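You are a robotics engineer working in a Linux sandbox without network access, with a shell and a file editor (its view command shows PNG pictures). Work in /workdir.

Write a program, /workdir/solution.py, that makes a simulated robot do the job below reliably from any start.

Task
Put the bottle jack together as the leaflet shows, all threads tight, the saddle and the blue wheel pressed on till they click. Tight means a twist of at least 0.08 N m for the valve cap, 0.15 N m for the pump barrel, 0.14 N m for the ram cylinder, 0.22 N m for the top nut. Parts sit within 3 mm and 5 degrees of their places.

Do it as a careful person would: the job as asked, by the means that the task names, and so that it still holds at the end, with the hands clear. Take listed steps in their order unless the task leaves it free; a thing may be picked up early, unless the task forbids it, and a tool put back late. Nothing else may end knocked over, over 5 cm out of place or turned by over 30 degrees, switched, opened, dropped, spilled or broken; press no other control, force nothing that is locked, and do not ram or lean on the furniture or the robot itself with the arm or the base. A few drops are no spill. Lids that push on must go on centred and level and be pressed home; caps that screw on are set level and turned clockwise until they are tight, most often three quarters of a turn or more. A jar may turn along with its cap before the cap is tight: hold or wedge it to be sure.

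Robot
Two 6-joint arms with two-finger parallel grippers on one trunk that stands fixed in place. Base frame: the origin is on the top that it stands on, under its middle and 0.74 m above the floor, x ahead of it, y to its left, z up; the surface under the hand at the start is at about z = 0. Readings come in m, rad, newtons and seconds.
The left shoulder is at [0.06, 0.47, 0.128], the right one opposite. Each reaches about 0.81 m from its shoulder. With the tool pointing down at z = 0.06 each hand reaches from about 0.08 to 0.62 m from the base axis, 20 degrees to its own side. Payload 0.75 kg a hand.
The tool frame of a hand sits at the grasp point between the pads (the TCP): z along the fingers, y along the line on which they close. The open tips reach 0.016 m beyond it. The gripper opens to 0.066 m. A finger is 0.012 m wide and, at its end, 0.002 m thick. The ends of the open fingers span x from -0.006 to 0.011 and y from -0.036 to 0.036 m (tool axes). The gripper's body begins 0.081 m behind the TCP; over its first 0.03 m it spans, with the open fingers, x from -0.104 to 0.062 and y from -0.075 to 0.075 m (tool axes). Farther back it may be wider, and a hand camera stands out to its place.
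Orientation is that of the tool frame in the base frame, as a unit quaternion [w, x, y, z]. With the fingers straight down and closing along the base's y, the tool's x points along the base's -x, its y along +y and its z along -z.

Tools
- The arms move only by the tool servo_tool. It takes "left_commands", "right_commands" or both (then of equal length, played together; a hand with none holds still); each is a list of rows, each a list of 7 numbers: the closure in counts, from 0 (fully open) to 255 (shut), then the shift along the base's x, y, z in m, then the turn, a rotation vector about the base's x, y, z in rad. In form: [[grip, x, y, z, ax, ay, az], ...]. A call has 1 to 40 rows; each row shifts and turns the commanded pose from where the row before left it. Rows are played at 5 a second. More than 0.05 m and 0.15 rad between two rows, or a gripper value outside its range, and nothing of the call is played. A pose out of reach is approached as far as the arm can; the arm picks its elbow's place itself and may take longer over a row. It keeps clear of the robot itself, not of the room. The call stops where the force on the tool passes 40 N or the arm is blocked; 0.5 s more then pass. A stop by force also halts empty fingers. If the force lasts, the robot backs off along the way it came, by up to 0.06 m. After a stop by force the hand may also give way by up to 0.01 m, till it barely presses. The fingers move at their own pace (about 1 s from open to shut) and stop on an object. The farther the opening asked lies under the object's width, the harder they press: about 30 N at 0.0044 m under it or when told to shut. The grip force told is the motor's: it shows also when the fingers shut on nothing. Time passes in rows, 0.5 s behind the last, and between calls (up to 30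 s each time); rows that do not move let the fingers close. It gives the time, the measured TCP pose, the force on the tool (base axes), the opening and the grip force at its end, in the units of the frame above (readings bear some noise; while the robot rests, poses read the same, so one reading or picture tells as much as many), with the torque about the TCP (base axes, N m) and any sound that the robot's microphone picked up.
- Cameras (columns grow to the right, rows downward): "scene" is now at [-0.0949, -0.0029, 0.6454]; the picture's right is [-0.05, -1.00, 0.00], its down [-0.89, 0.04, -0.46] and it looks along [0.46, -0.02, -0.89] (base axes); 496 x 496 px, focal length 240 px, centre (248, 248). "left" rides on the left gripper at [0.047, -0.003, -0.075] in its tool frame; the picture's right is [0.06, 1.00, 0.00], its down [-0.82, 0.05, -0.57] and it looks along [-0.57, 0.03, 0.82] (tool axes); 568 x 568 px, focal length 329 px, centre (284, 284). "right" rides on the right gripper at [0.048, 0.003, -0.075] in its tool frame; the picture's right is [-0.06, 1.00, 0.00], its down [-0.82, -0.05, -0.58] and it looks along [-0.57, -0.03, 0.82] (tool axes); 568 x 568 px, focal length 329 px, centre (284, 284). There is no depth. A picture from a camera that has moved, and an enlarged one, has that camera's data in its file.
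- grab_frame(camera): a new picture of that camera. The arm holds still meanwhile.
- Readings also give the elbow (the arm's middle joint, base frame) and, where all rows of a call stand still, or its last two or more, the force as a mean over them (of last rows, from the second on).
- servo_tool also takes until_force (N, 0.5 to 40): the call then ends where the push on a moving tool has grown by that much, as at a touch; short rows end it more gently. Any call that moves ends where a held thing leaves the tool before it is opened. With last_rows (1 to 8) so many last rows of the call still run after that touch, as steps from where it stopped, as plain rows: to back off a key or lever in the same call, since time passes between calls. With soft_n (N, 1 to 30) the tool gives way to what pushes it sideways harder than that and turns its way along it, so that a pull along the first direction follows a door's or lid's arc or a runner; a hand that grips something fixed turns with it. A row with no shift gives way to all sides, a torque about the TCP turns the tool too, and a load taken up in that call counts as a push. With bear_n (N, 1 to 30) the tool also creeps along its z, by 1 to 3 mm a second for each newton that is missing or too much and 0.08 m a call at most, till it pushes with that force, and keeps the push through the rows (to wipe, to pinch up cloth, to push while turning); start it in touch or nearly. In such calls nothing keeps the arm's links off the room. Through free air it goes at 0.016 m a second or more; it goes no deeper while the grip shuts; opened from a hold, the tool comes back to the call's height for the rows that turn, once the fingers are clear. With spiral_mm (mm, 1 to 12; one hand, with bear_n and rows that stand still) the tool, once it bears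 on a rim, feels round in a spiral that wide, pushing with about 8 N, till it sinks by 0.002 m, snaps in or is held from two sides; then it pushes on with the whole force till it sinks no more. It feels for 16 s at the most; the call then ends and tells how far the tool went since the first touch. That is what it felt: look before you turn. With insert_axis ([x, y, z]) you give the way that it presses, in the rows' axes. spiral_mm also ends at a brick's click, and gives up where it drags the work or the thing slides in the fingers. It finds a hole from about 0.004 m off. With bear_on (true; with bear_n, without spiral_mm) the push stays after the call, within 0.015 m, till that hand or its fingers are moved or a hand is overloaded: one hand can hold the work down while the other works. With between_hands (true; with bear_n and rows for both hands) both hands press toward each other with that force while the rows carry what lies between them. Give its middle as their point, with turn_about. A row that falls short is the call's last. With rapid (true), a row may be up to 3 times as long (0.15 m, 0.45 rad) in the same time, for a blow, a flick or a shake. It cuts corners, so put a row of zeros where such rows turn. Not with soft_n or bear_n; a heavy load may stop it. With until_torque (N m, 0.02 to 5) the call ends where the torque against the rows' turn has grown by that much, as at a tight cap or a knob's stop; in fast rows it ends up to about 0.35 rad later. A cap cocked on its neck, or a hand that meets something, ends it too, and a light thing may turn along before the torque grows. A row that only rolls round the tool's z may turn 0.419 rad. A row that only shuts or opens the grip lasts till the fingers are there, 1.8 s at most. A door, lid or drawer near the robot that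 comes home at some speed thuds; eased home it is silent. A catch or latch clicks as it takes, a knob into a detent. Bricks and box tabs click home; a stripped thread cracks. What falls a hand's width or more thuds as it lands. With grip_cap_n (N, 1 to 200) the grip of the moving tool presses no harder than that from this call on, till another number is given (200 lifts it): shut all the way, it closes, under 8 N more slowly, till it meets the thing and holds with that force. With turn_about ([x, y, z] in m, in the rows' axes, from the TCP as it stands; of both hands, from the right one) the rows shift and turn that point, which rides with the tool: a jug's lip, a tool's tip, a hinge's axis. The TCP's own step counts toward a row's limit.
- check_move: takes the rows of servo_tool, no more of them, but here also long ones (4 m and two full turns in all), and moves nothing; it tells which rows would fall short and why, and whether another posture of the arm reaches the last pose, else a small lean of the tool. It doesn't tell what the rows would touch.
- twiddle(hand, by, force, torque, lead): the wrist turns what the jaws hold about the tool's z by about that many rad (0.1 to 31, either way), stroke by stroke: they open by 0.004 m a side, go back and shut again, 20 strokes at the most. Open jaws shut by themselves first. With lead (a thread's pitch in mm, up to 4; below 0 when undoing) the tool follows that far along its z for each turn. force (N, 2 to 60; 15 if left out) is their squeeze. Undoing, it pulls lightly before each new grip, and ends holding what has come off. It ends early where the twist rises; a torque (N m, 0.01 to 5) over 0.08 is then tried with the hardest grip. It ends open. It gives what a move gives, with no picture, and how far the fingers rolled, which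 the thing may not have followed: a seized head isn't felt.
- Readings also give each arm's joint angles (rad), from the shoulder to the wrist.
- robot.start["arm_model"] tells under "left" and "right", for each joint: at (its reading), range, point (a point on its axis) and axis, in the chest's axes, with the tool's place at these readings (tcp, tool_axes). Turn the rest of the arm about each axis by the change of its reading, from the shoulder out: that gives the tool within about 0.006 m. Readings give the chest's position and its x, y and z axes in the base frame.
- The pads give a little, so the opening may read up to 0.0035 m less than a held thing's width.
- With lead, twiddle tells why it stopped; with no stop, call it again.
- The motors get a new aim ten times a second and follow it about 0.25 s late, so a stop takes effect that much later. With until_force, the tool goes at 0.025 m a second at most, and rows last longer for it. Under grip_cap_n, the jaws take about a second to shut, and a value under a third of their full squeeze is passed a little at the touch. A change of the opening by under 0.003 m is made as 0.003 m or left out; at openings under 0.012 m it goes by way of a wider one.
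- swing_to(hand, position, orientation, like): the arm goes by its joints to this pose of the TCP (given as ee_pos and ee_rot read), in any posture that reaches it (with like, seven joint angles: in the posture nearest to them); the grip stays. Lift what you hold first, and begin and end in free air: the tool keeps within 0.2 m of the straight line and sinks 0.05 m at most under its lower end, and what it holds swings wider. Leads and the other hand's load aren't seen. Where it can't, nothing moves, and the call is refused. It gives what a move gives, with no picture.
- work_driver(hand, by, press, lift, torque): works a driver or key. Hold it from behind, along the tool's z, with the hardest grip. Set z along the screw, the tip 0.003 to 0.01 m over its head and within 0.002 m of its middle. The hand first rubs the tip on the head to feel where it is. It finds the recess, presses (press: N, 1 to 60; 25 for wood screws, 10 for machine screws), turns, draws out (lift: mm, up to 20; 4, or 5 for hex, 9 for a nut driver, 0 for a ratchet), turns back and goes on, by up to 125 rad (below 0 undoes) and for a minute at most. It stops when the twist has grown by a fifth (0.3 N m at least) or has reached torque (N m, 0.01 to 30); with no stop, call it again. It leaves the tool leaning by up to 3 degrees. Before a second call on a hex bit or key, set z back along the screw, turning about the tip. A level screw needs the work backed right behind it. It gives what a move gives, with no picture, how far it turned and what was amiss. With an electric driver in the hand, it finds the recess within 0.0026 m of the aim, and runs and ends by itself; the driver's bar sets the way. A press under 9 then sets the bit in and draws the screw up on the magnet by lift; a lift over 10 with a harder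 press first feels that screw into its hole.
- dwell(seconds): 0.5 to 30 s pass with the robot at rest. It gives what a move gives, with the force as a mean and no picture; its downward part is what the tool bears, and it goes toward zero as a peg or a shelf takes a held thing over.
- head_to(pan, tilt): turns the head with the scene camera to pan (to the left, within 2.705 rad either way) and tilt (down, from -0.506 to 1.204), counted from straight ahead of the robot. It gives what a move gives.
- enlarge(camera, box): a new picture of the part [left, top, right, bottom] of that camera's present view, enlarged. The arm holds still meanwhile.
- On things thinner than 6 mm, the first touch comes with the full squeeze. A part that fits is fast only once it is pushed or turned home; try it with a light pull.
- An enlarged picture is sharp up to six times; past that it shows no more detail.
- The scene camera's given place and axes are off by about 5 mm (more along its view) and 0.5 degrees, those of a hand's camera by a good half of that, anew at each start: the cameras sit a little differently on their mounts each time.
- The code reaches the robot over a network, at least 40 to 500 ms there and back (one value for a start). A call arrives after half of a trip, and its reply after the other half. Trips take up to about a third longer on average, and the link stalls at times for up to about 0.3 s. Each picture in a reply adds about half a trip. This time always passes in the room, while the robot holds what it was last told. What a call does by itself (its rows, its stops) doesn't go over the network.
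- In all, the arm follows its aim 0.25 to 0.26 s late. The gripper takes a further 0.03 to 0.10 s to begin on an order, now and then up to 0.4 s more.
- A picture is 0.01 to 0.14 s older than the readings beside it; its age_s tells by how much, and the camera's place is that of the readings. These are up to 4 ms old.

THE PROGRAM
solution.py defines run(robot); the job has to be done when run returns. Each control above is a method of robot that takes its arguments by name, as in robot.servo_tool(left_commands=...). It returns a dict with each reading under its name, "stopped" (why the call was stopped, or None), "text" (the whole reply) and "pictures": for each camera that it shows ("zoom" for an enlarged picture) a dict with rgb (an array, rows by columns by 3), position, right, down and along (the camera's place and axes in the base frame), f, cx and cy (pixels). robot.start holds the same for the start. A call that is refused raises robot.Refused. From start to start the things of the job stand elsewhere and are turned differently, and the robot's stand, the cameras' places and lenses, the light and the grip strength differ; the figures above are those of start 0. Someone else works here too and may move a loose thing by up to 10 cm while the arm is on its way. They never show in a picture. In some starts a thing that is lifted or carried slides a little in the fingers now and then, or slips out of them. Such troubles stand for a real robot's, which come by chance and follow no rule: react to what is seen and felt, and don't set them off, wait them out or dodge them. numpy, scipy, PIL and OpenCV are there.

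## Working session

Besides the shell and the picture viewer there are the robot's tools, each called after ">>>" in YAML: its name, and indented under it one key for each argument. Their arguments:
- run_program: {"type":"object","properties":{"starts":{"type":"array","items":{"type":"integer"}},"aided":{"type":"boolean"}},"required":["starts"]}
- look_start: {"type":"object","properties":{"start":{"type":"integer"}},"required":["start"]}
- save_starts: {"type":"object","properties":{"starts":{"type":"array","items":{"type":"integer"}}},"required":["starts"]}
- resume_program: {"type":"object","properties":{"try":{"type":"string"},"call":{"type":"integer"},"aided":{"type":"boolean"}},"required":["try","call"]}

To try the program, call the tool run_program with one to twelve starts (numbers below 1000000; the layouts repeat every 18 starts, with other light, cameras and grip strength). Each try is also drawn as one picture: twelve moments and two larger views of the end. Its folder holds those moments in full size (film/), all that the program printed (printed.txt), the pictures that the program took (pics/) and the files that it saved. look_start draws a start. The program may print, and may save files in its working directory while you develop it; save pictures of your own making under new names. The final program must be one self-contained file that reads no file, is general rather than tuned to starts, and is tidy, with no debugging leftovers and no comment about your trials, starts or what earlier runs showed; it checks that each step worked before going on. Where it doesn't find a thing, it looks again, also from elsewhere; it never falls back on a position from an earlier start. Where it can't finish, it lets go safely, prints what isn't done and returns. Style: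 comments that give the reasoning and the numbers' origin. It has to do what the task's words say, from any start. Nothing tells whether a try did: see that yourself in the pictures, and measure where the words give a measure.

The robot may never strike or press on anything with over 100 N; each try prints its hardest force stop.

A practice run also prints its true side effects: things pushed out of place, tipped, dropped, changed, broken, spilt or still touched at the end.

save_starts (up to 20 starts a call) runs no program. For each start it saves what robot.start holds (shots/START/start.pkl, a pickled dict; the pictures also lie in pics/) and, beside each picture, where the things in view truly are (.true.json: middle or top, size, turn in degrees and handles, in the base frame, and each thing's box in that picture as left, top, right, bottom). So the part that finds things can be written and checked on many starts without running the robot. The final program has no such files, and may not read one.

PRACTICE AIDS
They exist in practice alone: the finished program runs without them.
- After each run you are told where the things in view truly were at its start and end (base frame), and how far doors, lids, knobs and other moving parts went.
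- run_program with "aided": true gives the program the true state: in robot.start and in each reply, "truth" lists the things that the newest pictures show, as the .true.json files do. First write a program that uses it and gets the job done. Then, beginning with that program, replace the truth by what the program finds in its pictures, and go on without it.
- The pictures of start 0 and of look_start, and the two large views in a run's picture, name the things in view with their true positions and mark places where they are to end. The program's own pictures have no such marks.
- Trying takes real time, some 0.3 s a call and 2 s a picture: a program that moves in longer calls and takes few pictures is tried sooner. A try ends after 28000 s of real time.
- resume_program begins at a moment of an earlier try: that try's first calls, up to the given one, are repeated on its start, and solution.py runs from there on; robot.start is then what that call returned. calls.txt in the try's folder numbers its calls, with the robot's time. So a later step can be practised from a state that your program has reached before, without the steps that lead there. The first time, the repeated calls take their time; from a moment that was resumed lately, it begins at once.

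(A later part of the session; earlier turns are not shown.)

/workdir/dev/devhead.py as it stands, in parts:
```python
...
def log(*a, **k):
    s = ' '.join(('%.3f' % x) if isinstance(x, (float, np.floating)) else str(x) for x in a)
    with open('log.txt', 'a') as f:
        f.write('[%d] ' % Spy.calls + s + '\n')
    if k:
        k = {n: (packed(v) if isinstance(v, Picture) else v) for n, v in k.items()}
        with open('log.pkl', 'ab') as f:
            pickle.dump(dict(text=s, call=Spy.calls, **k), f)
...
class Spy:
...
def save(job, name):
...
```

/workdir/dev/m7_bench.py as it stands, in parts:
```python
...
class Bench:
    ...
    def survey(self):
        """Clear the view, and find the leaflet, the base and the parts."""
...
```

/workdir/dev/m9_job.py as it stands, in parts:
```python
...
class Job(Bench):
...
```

```bash
cd /workdir && cat dev/m9_job.py; cat dev/devhead.py dev/mk.sh dev/build.sh dev/show.sh dev/x_steps.py
```

```text
# ---------------------------------------------------------------- the job

STILL = np.zeros(6)
SPRINGINESS = 0.87 * MM   # how far the aim lies beyond a touch for each newton
TIPS = np.array([3, 0, 16.6]) * MM   # the middle between the fingertips, in the tool's axes


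class Job(Bench):

    def other(self, arm):
        return next(other for other in self.arms.values() if other is not arm)

    # ------------------------------------------------------------ looking with the hand

    def refind(self, arm, thing, reach=0.025):
        """Correct a loose thing's pose from a picture by the hand."""
        pic, solids = arm.look(), SHAPE[thing.kind]
        others = seen_by(pic, self.bodies(without=[thing])) + arm.in_view()
        far = np.linalg.norm(thing.centre - pic.T[:3, 3])
        T = match(pic, solids, thing.T, reach * pic.f / far, others)[1]
        for reach in (12, 5):
            T, score = settle(pic, solids, T, others, reach)
        log("refind", thing.kind, score, (T - thing.T)[:3, 3] * 1e3, turn_of(T @ inv(thing.T))[2] / DEG, pic=pic, kind=thing.kind, T=T, width=arm.width, mount=arm.mount)
        if score < 0.6:
            raise Trouble("the %s is not where it was" % thing.kind)
        thing.T = T

    def check_load(self, arm, pic):
        """Correct the load's pose in the fingers. It is taken to have slid only where that fits the picture clearly better."""
        thing, held = arm.load
        prior, pads, fingers = inv(arm.mount) @ held, inv(held) @ pose(PAD), arm.in_view(load=False)
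        trials = []
        for doubt, reaches in (([0.7 * MM, 0.4 * MM, 0.7 * MM, 0.3 * DEG, 0.5 * DEG, 0.3 * DEG], (6, 4)),
                               ([3 * MM, 0.7 * MM, 3 * MM, 1 * DEG, 6 * DEG, 1 * DEG], (20, 10, 4))):
            T = prior
            for reach in reaches:
                T, share, _ = fit(pic, SHAPE[thing.kind], T, doubt, fingers, reach, prior, pads)
            trials.append((share, arm.mount @ T))
        share, seen = trials[1] if trials[1][0] > trials[0][0] + 0.08 else trials[0]
        log("load", thing.kind, arm.width * 1e3, *[(round(s, 2), step_between(pose(PAD), T @ pads) * ([1e3] * 3 + [1 / DEG] * 3)) for s, T in trials], pic=pic, kind=thing.kind, held=held, seen=seen, mount=arm.mount, width=arm.width)
        arm.load = thing, seen
        return share

    def check_base(self, arm, pic):
        """Correct the base's place. Gives its pose as seen from here, which takes in what the arm's own is still off by."""
        others = seen_by(pic, self.bodies(without=[self.base])) + arm.in_view()
        T = prior = inv(pic.T) @ self.base.T
        for reach in (12, 5):
            T, share, _ = fit(pic, self.base.solids, T, [4 * MM, 4 * MM, 1.5 * MM, 0.3 * DEG, 0.3 * DEG, 2 * DEG], others, reach, prior)
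        seen = pic.T @ T
        log("base", share, step_between(self.base.T, seen) * ([1e3] * 3 + [1 / DEG] * 3), pic=pic, Tc=T, mount=arm.mount, width=arm.width, n=len(self.base.fitted))
        if share < 0.4:
            return self.base.T
        self.base.T = pose([*seen[:2, 3], 0], Z * yaw_of(seen))
        return seen

    def check_seated(self, arm, seat):
        """Look whether the part is in its place."""
        pic = arm.look()
        base = inv(pic.T) @ self.check_base(arm, pic)
        others = [(self.base.solids, base)] + arm.in_view()
        T = prior = base @ seat.T
        for reach in (10, 4):
            T, share, _ = fit(pic, SHAPE[seat.kind], T, [0.5 * MM, 0.5 * MM, 3 * MM, 1 * DEG, 1 * DEG, 20 * DEG], others, reach, prior)
        log("seated", seat.kind, share, step_between(prior, T) * ([1e3] * 3 + [1 / DEG] * 3), truth_of(self, seat.kind), pic=pic, Tc=T, base=base, kind=seat.kind, mount=arm.mount, width=arm.width)

    # ------------------------------------------------------------ taking and leaving

    def pick(self, thing, arm, tool):
        width = HOLDS[thing.kind][0] * MM
        hold = inv(thing.T) @ tool
        self.park(self.other(arm))
        arm.open_to(opening(width, False))
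        self.travel(arm, self.lookout(arm, thing, tool))
        self.refind(arm, thing)
        tool = thing.T @ hold
        if np.linalg.norm(turn_of(inv(tool) @ arm.T)) > 10 * DEG:
            self.travel(arm, joints_for(arm.side, drawn_back(tool, 0.07)))
        arm.follow(along(arm.side, arm.T, drawn_back(tool, 0.025)), speed=0.015)
        arm.settle_at(drawn_back(tool, 0.025), 2.5 * MM)
        arm.settle_at(tool, 0.8 * MM)
        log("at hold", step_between(tool, arm.T) * 1e3)
        arm.grip(0)
        log("gripped", arm.width * 1e3, step_between(tool, arm.T) * 1e3)
        if abs(arm.width - width) > min(3.5 * MM, 0.7 * width):
            raise Trouble("the fingers did not close on the %s" % thing.kind)
        held = inv(arm.T) @ thing.T
        # The fingers have brought it into the middle between them.
        arm.load = thing, shifted(held, -Y * carry(held, carry(hold, PAD))[1])
        self.loose.remove(thing)
        # The first millimetres go slowly and straight, off the washer's peg and clear of the neighbours.
        start = arm.T
        for height in (0.006, 0.013):
            arm.step_to(shifted(start, Z * height))
        # Under a load the arm trails its aim by centimetres.
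        arm.settle_at(shifted(start, Z * 0.04), 6 * MM)

    def lookout(self, arm, thing, tool):
        """Joint angles from which to look at a thing before it is taken: on the way in, unless the
        view would be too flat from there to tell where it lies."""
        before, room = drawn_back(tool, 0.07), self.room(arm)
        if unit(thing.centre - (before @ arm.mount)[:3, 3])[2] > -0.7:
            for lean in (0, 0.3, -0.3, 0.6, -0.6):
                rot = turn(tool[:3, 1] * lean) @ swing(tool[:3, 2], -Z) @ tool[:3, :3]
                q = joints_for(arm.side, pose(thing.centre - rot @ carry(arm.mount, [0, -0.04, 0.19]), rot))
                if leeway(q) > 0 and room.clearance(q, OPEN) > 0.015:
                    return q
        return joints_for(arm.side, before)

    def aim(self, arm, S, tool):
        """The tool's pose that puts its load at S, turned about the load's axis so as to be like tool."""
        thing, held = arm.load
        spin = yaw_of(inv(S) @ tool @ held)
        if thing.kind == "lever":
            spin = np.round(spin / HALF) * HALF
        return S @ pose(rot=Z * spin) @ inv(held)

    def bear(self, arm, way, force, seconds=1.0, **options):
        return arm.play([STILL] * round(seconds * 5), bear_n=force, insert_axis=[float(v) for v in way], **options)

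    def ease(self, arm, way=-Z):
        """Take the push off, so that the hand doesn't lurch when it opens."""
        push = -arm.force @ way
        if push > 2:
            arm.play([np.r_[-way * push * SPRINGINESS, 0, 0, 0]])

    def let_go(self, arm, way=-Z, back=0.045):
        self.ease(arm, way)
        if arm.load:
            arm.grip(opening(arm.width, True))
        arm.load = None
        log("let go", arm.T[:3, 3] * 1e3, arm.force)
        arm.follow(along(arm.side, arm.T, drawn_back(arm.T, back)), speed=0.015)

    def put(self, arm, S, tool):
        """Set the load down on the table."""
        thing, _ = arm.load
        self.travel(arm, joints_for(arm.side, shifted(self.aim(arm, S, tool), Z * 0.04)))
        self.check_load(arm, arm.look())
        tool = self.aim(arm, S, tool)
        arm.follow(along(arm.side, arm.T, shifted(tool, Z * 0.012)), speed=0.012)
        arm.settle_at(shifted(tool, Z * 0.003), 1.5 * MM)
        r = self.bear(arm, -Z, 2, 1.4)
        log("put", state(arm, tool, Z, r))
        thing.T = shifted(S, ((arm.T @ arm.load[1])[:3, 3] - S[:3, 3]) * [1, 1, 0])
        self.let_go(arm)
        self.loose.append(thing)

    def fetch(self, seat):
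        """Take a part for that seat, by way of the table if need be. Gives the arm, and its tool's pose at the seat."""
        thing = min((t for t in self.loose if t.kind == seat.kind), key=lambda t: np.linalg.norm(t.centre - self.base.centre))
        while True:
            move = first_move(self, thing, seat)
            log("plan", seat.kind, move.cost, move.arm.side, "tilts", [round(np.arccos(np.clip(-T[2, 2], -1, 1)) / DEG) for T in (move.take, move.leave)], "to", move.goal.T[:3, 3] * 1e3, "cam", (inv(self.base.T) @ move.leave)[:2, 0], "hold", carry(inv(move.start.T) @ move.take, PAD) * 1e3)
            thing.T = move.start.T
            self.pick(thing, move.arm, move.take)
            if move.goal.seat:
                return move.arm, move.leave
            self.put(move.arm, move.goal.T, move.leave)

    # ------------------------------------------------------------ fitting

    def bring(self, arm, seat, tool):
        """Bring the load to just before its seat. Gives the tool's pose with it seated."""
        out = self.base.T[:3, :3] @ seat.way
        self.travel(arm, joints_for(arm.side, shifted(self.aim(arm, self.base.T @ seat.entry, tool), out * (seat.clear + 0.024))))
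        for back in (seat.clear + 0.012, seat.depth + 0.002):
            pic = arm.look()
            self.check_load(arm, pic)
            tool = self.aim(arm, self.check_base(arm, pic) @ seat.entry, tool)
            self.slide(arm, tool, out, back)
        for _ in range(4):
            left, aside = self.miss(arm, tool, out)
            if aside > 0.5 * MM:
                arm.step_to(shifted(tool, out * max(left - 0.5 * MM, seat.depth + 0.7 * MM)))
                log("trim", state(arm, tool, out))
        return tool

    @staticmethod
    def miss(arm, tool, out):
        """How far the load's leading end is from where it is with the tool at that pose: along the way in, and across it."""
        end = arm.load[1][:3, 3]
        off = carry(arm.T, end) - carry(tool, end)
        return off @ out, np.linalg.norm(np.cross(off, out))

    def slide(self, arm, tool, out, back):
        """Go in till the tool is that far back from a pose. Steps that all go the same way leave the joints' friction
        as it is, so each takes out what the last one strayed by. It ends where the hand doesn't follow."""
        left, stuck = self.miss(arm, tool, out)[0], 0
        while left > back + MM and stuck < 2:
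            was = left
            arm.step_to(shifted(tool, out * max(back, left - np.clip(0.4 * (left - back), 0.003, 0.014))))
            left = self.miss(arm, tool, out)[0]
            stuck = stuck + 1 if left > was - 0.7 * MM else 0
            log("slide", state(arm, tool, out))

    def push_in(self, arm, seat, tool):
        """Push the load in lightly. Where it catches on a rim, feel round for the way in. Gives how far it is short of its seat."""
        out = self.base.T[:3, :3] @ seat.way

        def left():
            return self.miss(arm, tool, out)[0]

        self.slide(arm, tool, out, seat.depth - 0.003)
        for spiral in (0, 3):
            if spiral:
                r = self.bear(arm, -out, 8, spiral_mm=spiral)
                log("spiral", state(arm, tool, out, r))
            was = np.inf
            while left() < was - 0.5 * MM:
                was = left()
                # A push strays sideways, so a long bore is followed in steps once the part is in it.
                if seat.short + 0.02 < was < seat.depth - 0.008:
                    self.slide(arm, tool, out, seat.short + 0.01)
                r = self.bear(arm, -out, 4, 1 + np.clip(left() - seat.short, 0, 0.016) / 0.016)
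                log("bear", state(arm, tool, out, r))
            if left() < seat.short + 2.5 * MM:
                return left()
        raise Trouble("the %s does not go in" % seat.kind)

    def free_roll(self, arm, tool, width):
        """How far the open hand can roll back and forth from that pose, within its range and without touching."""
        room, q, roll = self.room(arm), joints_for(arm.side, tool), np.eye(6)[5]

        def free(angle):
            return leeway(q + roll * angle) > 0 and room.clearance(q + roll * angle, width, enough=0.005, tips=False) > 2 * MM

        return [max([0, *itertools.takewhile(free, sign * np.arange(0.04, HALF, 0.04))], key=abs) for sign in (-1, 1)]

    def screw(self, arm, seat, tool):
        """Turn the load till it is tight, in single strokes as long as there is room for."""
        kind, width = seat.kind, min(OPEN, arm.width + (0.018 if seat.kind == "nut" else 0.012))
        torque, pitch = SCREWED[kind]
        # The hand goes back to the part's axis each time, as it wanders while it works.
        centred = shifted(tool, (carry(self.base.T, seat.T[:3, 3]) - carry(tool, [0.5 * MM, 0, 0])) * [1, 1, 0])
        low, high = self.free_roll(arm, centred, width)
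        low, high = min(low, -stroke(kind) / 2), max(high, stroke(kind) / 2)
        low = max(low, min(-HALF / 2, high - HALF) - 0.6 * (kind == "nut"))
        flats = FULL / 6 if kind == "nut" else 0.01   # the fingers must come back onto the nut's flats
        log("strokes", low, high)
        self.ease(arm)
        arm.grip(width)
        arm.load, turned, stops = None, 0, 0
        while turned < 1.6 * FULL * seat.short / (pitch * MM):
            back = low + (turned - low) % flats
            by = max(1, min(high - back, HALF + 0.001) // flats) * flats
            start = nudged(centred, [0, 0, min(0, turned / FULL * pitch * MM - seat.short), 0, 0, back])
            arm.open_to(width)
            if by > 1:
                arm.follow([np.r_[arm.q[:5], joints_for(arm.side, start)[5]]], speed=0.08, rapid=True)
            arm.settle_at(start, 1.5 * MM, tries=4)
            reply = arm.note(self.robot.twiddle(hand=arm.side, by=float(by), force=20, torque=1.5 * torque, lead=pitch))
            if by > 1 or int(turned / by) % 8 == 0 or "stopped" in reply["text"]: log("twiddle", turned, state2(arm, centred, Z, reply))
            rolled = reply["fingers rolled"]
            turned += rolled
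            # One stop might be a rub; two in a row are the end of the thread.
            stops = stops + 1 if "rose to the torque" in reply["text"] else 0
            if stops == 2:
                arm.open_to(width)
                return
        raise Trouble("the %s does not get tight" % kind)

    def click(self, arm, seat, tool):
        """Press the load on till it clicks, which takes up to 25 N."""
        for force in (12, 19, 26):
            if not arm.clicked:
                reply = self.bear(arm, -Z, force, 2.4)
                log("press", force, state(arm, tool, Z, reply))
        if not arm.clicked:
            raise Trouble("the %s does not click" % seat.kind)

    def press_seal(self, arm, seat):
        """The seal lies on its spigot. Close the fingers round it to centre it, and press it down with both tips."""
        site = Site({arm: self.room(arm)}, "seal", self.base.T @ seat.T, Seat("seal", seat.T[:3, 3] / MM, 20), self.base)
        site.width = 0.056
        cost, tool = site.best(arm, (10, 0, 0))
        log("press seal", cost, (inv(self.base.T) @ tool)[:2, 0])
        arm.open_to(OPEN)
        self.travel(arm, joints_for(arm.side, drawn_back(tool, 0.045)))
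        self.check_seated(arm, seat)
        S = self.base.T @ seat.T
        tool = shifted(tool, S[:3, 3] - carry(tool, TIPS))
        arm.settle_at(shifted(tool, Z * 0.002), 0.8 * MM)
        arm.grip(0.053)
        arm.grip(0.062)
        arm.step_to(shifted(tool, Z * 0.022))
        arm.grip(0.047)
        arm.settle_at(shifted(tool, Z * 0.019), 0.6 * MM)
        self.check_seated(arm, seat)
        for force in (10, 14):
            self.bear(arm, -Z, force, 3)
            log("pressed", (arm.T - tool)[:3, 3] * 1e3, arm.force)
            if (arm.T - tool)[2, 3] < 7 * MM:
                return self.let_go(arm)
        raise Trouble("the seal does not go down")

    def push_home(self, arm, seat, tool):
        """Slide the lever along the fork's floor up to its back wall, which brings the holes in line."""
        out = self.base.T[:3, 0]
        home = shifted(tool, -out * np.linalg.norm(seat.entry - seat.T) + Z * self.miss(arm, tool, Z)[0])
        self.ease(arm)
        self.slide(arm, home, out, 0)
        for _ in range(2):
            r = self.bear(arm, -out, 3)
            log("home", state(arm, home, out, r), truth_of(self, "lever"))
        self.ease(arm, -out)

    def fit_part(self, seat):
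        arm, tool = self.fetch(seat)
        tool = self.bring(arm, seat, tool)
        arm.clicked = False
        if seat.kind == "seal":
            arm.step_to(shifted(tool, Z * seat.short))
        else:
            self.push_in(arm, seat, tool)
        if seat.kind in SCREWED:
            self.screw(arm, seat, tool)
        if seat.kind in CLICKED:
            self.click(arm, seat, tool)
        if seat.kind == "lever":
            self.push_home(arm, seat, tool)
        self.let_go(arm, -self.base.T[:3, :3] @ seat.way)
        if seat.kind == "seal":
            self.press_seal(arm, seat)
        self.check_seated(arm, seat)
        self.base.fitted += [solid.placed(seat.T) for solid in SHAPE[seat.kind]]

# ---- dev only
import pickle, time, copy
LOG = []
np.set_printoptions(precision=2, suppress=True, linewidth=200)
def log(*a, **k):
    s = ' '.join(('%.3f' % x) if isinstance(x, (float, np.floating)) else str(x) for x in a)
    with open('log.txt', 'a') as f:
        f.write('[%d] ' % Spy.calls + s + '\n')
    if k:
        k = {n: (packed(v) if isinstance(v, Picture) else v) for n, v in k.items()}
        with open('log.pkl', 'ab') as f:
            pickle.dump(dict(text=s, call=Spy.calls, **k), f)
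def packed(p):
    return dict(rgb=p.raw, f=p.f, centre=p.centre, T=p.T, read=getattr(p, 'read', None))
class Spy:
    calls = 0
    truth = []
    def __init__(self, robot):
        self._r = robot; self.start = robot.start; self.Refused = robot.Refused
    def __getattr__(self, name):
        f = getattr(self._r, name)
        def g(**k):
            Spy.calls += 1
            r = f(**k)
            if r.get('truth'): Spy.truth = r['truth']
            with open('calls.pkl', 'ab') as o: pickle.dump((Spy.calls, name, k, {n: v for n, v in r.items() if n not in ('pictures', 'truth', 'text')}), o)
            with open('replies.txt', 'a') as o:
                o.write('[%d] %s %s\n' % (Spy.calls, name, {n: (len(v) if 'commands' in n else v) for n, v in k.items()}))
                if name not in ('grab_frame', 'enlarge'):
                    side = k.get('hand') or ('left' if 'left_commands' in k else 'right')
                    o.write('    ' + ' | '.join(l for l in r['text'].split('\n') if not l.startswith(('chest', 'head', 'left_' if side == 'right' else 'right_', side + '_j', side + '_el', side + '_ee_rot', side + ' joints'))) + '\n')
            return r
        return g
def save(job, name):
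    st = dict(calls=Spy.calls, bench={k: v for k, v in job.__dict__.items() if k not in ('robot', 'arms')},
              arms={s: {k: v for k, v in a.__dict__.items() if k != 'robot'} for s, a in job.arms.items()})
    class P(pickle.Pickler):
        def persistent_id(self, o):
            if isinstance(o, type) and o.__name__ in ('Thing', 'Lathe', 'Block', 'Seat'): return ('cls', o.__name__)
            if isinstance(o, Arm): return ('arm', o.side)
    with open('state_%s.pkl' % name, 'wb') as f: P(f).dump(st)
    log('saved', name)
def restore(cls, robot, fn):
    job = cls.__new__(cls); job.robot = robot
    job.arms = {s: Arm.__new__(Arm) for s in SHOULDER}
    class U(pickle.Unpickler):
        def persistent_load(self, p): return globals()[p[1]] if p[0] == 'cls' else job.arms[p[1]]
    st = U(open(fn, 'rb')).load()
    job.__dict__.update(st['bench']); Spy.calls = st['calls']
    for s, a in job.arms.items(): a.__dict__.update(st['arms'][s]); a.robot = robot
    return job

def truth_of(job, name):
    t = job.robot.grab_frame(camera='scene').get('truth', [])
    B = [x for x in t if x['name'] == 'jack base']
    if not B: return None
    B = pose([*B[0]['centre'][:2], 0], Z * B[0]['yaw'] * DEG)
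    return [((carry(inv(B), x['centre']) * 1e3).round().tolist(), x['tilt'], x['yaw']) for x in t if name in x['name']]
def state(arm, tool, out, r=None):
    tip = arm.load[1][:3, 3]; d = carry(arm.T, tip) - carry(tool, tip)
    return 'left %.1f side %s tilt %s F %s w %.1f %s' % (d @ out * 1e3, (d - out * (d @ out)) * 1e3, turn_of(inv(tool) @ arm.T) / DEG, arm.force, arm.width * 1e3,
        '' if r is None else ' | '.join(l for l in r['text'].split('\n') if not l.startswith(('chest', 'head', 'left', 'right', 'clock'))))
def state2(arm, tool, out, r):
    d = arm.T[:3, 3] - tool[:3, 3]
    return 'left %.1f side %s rot %.0f F %s w %.1f %s' % (d @ out * 1e3, (d - out * (d @ out))[:2] * 1e3, turn_of(inv(tool) @ arm.T)[2] / DEG, arm.force, arm.width * 1e3,
        ' | '.join(l for l in r['text'].split('\n') if not l.startswith(('chest', 'head', 'left', 'right', 'clock'))))
#!/bin/bash
# usage: mk.sh statefile|fresh first last  -> dev solution doing STEPS[first:last]
cd /workdir/dev
if [ "$1" = fresh ]; then init="b = Job(robot); b.survey(); save(b, 'cal')"; else init="b = restore(Job, robot, '/workdir/runs/$1')"; fi
cat > x_steps.py <<F


def run(robot):
    robot = Spy(robot)
    $init
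    $4
    try:
        for n in range($2, $3):
            b.fit_part(STEPS[n])
            save(b, str(n))
    except Trouble as t:
        log('TROUBLE', t); print(t); save(b, 'trouble')
F
./build.sh x_steps.py
#!/bin/bash
# usage: build.sh exp.py  -> dev solution with logging
cd /workdir/dev; cat m[0-9]*.py devhead.py x_common.py $1 > ../solution.py; python3 -m py_compile ../solution.py && rm -rf ../__pycache__ && echo built
#!/bin/bash
# usage: show.sh run [grep -v pattern]
sed -e 's/np.float64//g; s/array//g; s/  */ /g; s/\[ /[/g; s/ \]/]/g; s/fingers rolled/rolled/' /workdir/runs/$1*/log.txt | cut -c1-${W:-200} | grep -v -E "${2:-base 0|at hold|before|let go}"


def run(robot):
    robot = Spy(robot)
    b = restore(Job, robot, '/workdir/runs/037_start3/state_15.pkl')
    
    try:
        for n in range(16, 19):
            b.fit_part(STEPS[n])
            save(b, str(n))
    except Trouble as t:
        log('TROUBLE', t); print(t); save(b, 'trouble')
```

```bash
cd /workdir && ls runs | tr '\n' ' '; echo; cat dev/lib.py dev/t_find.py dev/t_plan.py dev/x_common.py dev/x_drag.py; ls shots | tr '\n' ' '
```

```text
002_start1 003_start0 004_start0 005_start0 006_start3 006_start7 007_start7 008_start3 008_start7 009_start3 009_start7 010_start3 011_start3 012_start3 013_start3 014_start3 015_start3 016_start3 017_start3 018_start3 019_start3 020_start3 021_start3 022_start3 023_start3 024_start3 025_start3 026_start3 027_start3 028_start3 029_start3 030_start3 031_start3 032_start3 033_start3 034_start3 035_start3 036_start3 037_start3 038_start3 039_start0 039_start1 039_start2 039_start3 
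import glob,os,pickle,sys,time
from PIL import Image, ImageDraw
_d=os.path.dirname(os.path.abspath(__file__))
def source(): return ''.join(open(f).read() for f in sorted(glob.glob(_d+'/m[0-9]*.py')))
for _f in sorted(glob.glob(_d+'/m[0-9]*.py')): exec(compile(open(_f).read(),_f,'exec'))
np.set_printoptions(precision=2,suppress=True,linewidth=170)
def overlay(pic,bodies,scale=1,cols=((0,255,0),(0,255,255),(255,0,255),(255,255,0)),gain=1.4,others=()):
    im=np.clip(pic.rgb*gain,0,255).astype(np.uint8)
    im=cv2.resize(im,None,fx=scale,fy=scale,interpolation=cv2.INTER_CUBIC)
    for i,(s,T) in enumerate(bodies):
        o=Outline(pic,s,T,[b for j,b in enumerate(bodies) if j!=i]+list(others))
        for p in pic.pixels(carry(T,o.points)):
            q=np.rint((p+.5)*scale-.5).astype(int); im[max(q[1],0):q[1]+1+(scale>=2),max(q[0],0):q[0]+1+(scale>=2)]=cols[i%len(cols)]
    return im
def sheet(ims,n,fn='/tmp/a.png',labels=None):
    h=max(i.shape[0] for i in ims); w=max(i.shape[1] for i in ims)
    W=Image.new('RGB',(w*n,h*((len(ims)+n-1)//n)))
    for k,i in enumerate(ims):
        im=Image.fromarray(np.ascontiguousarray(i))
        if labels: ImageDraw.Draw(im).text((3,3),str(labels[k]),fill=(255,255,255))
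        W.paste(im,(w*(k%n),h*(k//n)))
    W.save(fn)
exec(open(_d+'/devhead.py').read())
def log(*a,**k): print(*a)
def unpack(d):
    T=d['T']; p=Picture(dict(rgb=d['rgb'],f=d['f'],cx=d['centre'][0]+.5,cy=d['centre'][1]+.5,right=T[:3,0],down=T[:3,1],along=T[:3,2],position=T[:3,3])); p.read=d['read']; return p
def entries(run):
    f=open(glob.glob(f'{_d}/../runs/{run}*/log.pkl')[0],'rb'); out=[]
    while True:
        try: e=pickle.load(f)
        except EOFError: return out
        out.append({k:(unpack(v) if isinstance(v,dict) and 'rgb' in v else v) for k,v in e.items()})
from lib import *
F=pose((.01,.02,.03),(.3,.2,.1)); st=np.random.randn(6)*1e-5; print(step_between(F,nudged(np.eye(4),st)@F)/(step_map(F)@st))
d=pickle.load(open(f'../runs/009_start7/log.pkl','rb'))
pic=mosaic(d['tiles'])
print('leaflet',on_plane(pic,np.array([[717,272.],[1229,280]]),0))
g=np.stack(np.meshgrid(np.arange(pic.size[0]),np.arange(pic.size[1])),-1)
P=on_plane(pic,g,0)
free=(P[...,0]>-0.05)&(P[...,0]<0.6)&(abs(P[...,1])<0.55)&(np.hypot(P[...,0]-.04,abs(P[...,1])-.47)>.13)&(np.hypot(P[...,0],P[...,1])>.06)
free[:275,700:1250]=False
B=[]
for kind in RESTS:
    t=time.time(); f=sightings(pic,kind,RESTS[kind][:1],free)
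    print(kind,round(time.time()-t,1),[(round(float(s),2),carry(T,middle(SHAPE[kind]))[:2].round(3).tolist()) for s,T in f[:4]])
    B+=[(SHAPE[kind],inv(pic.T)@T) for s,T in f[:COUNT[kind]]]
sheet([overlay(pic,B,gain=2)[120:900,200:1800]],1)
from lib import *
class R: start=pickle.load(open(f'../shots/3/start.pkl','rb'))
b=restore(Bench,R,'../runs/014_start3/state_1.pkl')
for t in b.loose+b.fixtures+[b.base]: t.fitted=[]
for seat in STEPS[2:]:
    t=[t for t in b.loose if t.kind==seat.kind][0]
    while True:
        t0=time.time(); m=first_move(b,t,seat)
        print(seat.kind,round(m.cost,2),m.arm.side,'tilts',[round(np.arccos(-T[2,2]-1e-9*np.sign(-T[2,2]))/DEG) for T in (m.take,m.leave)],'to',m.goal.T[:3,3],m.goal.T[2,2].round(1),round(time.time()-t0,1))
        if m.goal.seat: break
        t.T=m.goal.T
    b.loose.remove(t); b.base.fitted+=[s.placed(seat.T) for s in t.solids]

def run(robot):
    robot = Spy(robot)
    b = restore(Bench, robot, '/workdir/runs/011_start3/state_cal.pkl')
    arm = b.arms['left']; arm.note(robot.start); arm.strain = np.zeros(6)
    def base():
        for t in arm.robot.grab_frame(camera='scene')['truth']:
            if t['name'] == 'jack base': return t['centre'], t['yaw'], t['tilt']
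    B = b.base.T
    T = B @ pose((0.022, 0, 0.050), turn(Z * np.pi) @ DOWN)
    T = nudged(T, [-0.003, 0, 0, 0, 0, 0])
    b.travel(arm, joints_for('left', shifted(T, Z * 0.09)))
    arm.grip(0.05)
    arm.settle_at(shifted(T, Z * 0.08), 1.5 * MM); arm.follow(along('left', arm.T, shifted(T, Z * 0.01))); arm.settle_at(T)
    arm.grip(0); log('width', arm.width * 1e3, arm.q)
    arm.strain = np.zeros(6)
    arm.play([[0, 0, 0.008, 0, 0, 0]]); log('up', arm.force)
    A = arm.T
    for name, d, yaw in (('radial', [-0.02, 0.04, 0], 0), ('tangent', [-0.04, -0.02, 0], 0), ('out', [0.04, -0.02, 0], 0), ('turn', [0.02, 0.03, 0], 0.3)):
        G = pose(A[:3, 3] + d, turn(Z * yaw) @ A[:3, :3]); n = np.linalg.norm(d)
        for k in range(16):
            done = (arm.T - A)[:3, 3] @ unit(d) / n
            if done > 0.95: break
            W = between(A, G, min(1, max(done, 0) + 0.01 / n))
            r = arm.step_to(W)
            log(name, done, (arm.T - A)[:3, 3] * 1e3, turn_of(arm.T[:3, :3] @ A[:3, :3].T) / DEG, arm.force, r['left_moment'], arm.strain * 1e3, arm.width * 1e3, r['stopped'] and r['stopped'][:60])
        log('base', base()); A = pose([*arm.T[:2, 3], A[2, 3]], G[:3, :3])
    arm.relax(); log('relaxed', (arm.T - A)[:3, 3] * 1e3, arm.force)
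    arm.play([[0, 0, -0.008, 0, 0, 0]]); log('down', arm.force)
    arm.grip(0.05); log('open', (arm.T - A)[:3, 3] * 1e3, base())
    arm.follow(along('left', arm.T, shifted(arm.T, Z * 0.09)))
0 1 10 11 12 13 14 15 16 17 2 3 4 5 6 7 8 9 
```

```bash
cd /workdir/dev && cat > x_sv.py <<'F'


def run(robot):
    robot = Spy(robot)
    b = Job(robot)
    try:
        b.survey(); save(b, 'cal')
        t = robot.grab_frame(camera='scene').get('truth')
        log('end', truth=t, things=[(t.kind, t.T) for t in b.loose + b.fixtures + [b.base]])
    except Exception as e:
        import traceback; log('EXC', traceback.format_exc()); print(repr(e)[:100])
F
./build.sh x_sv.py
```

```text
built
```

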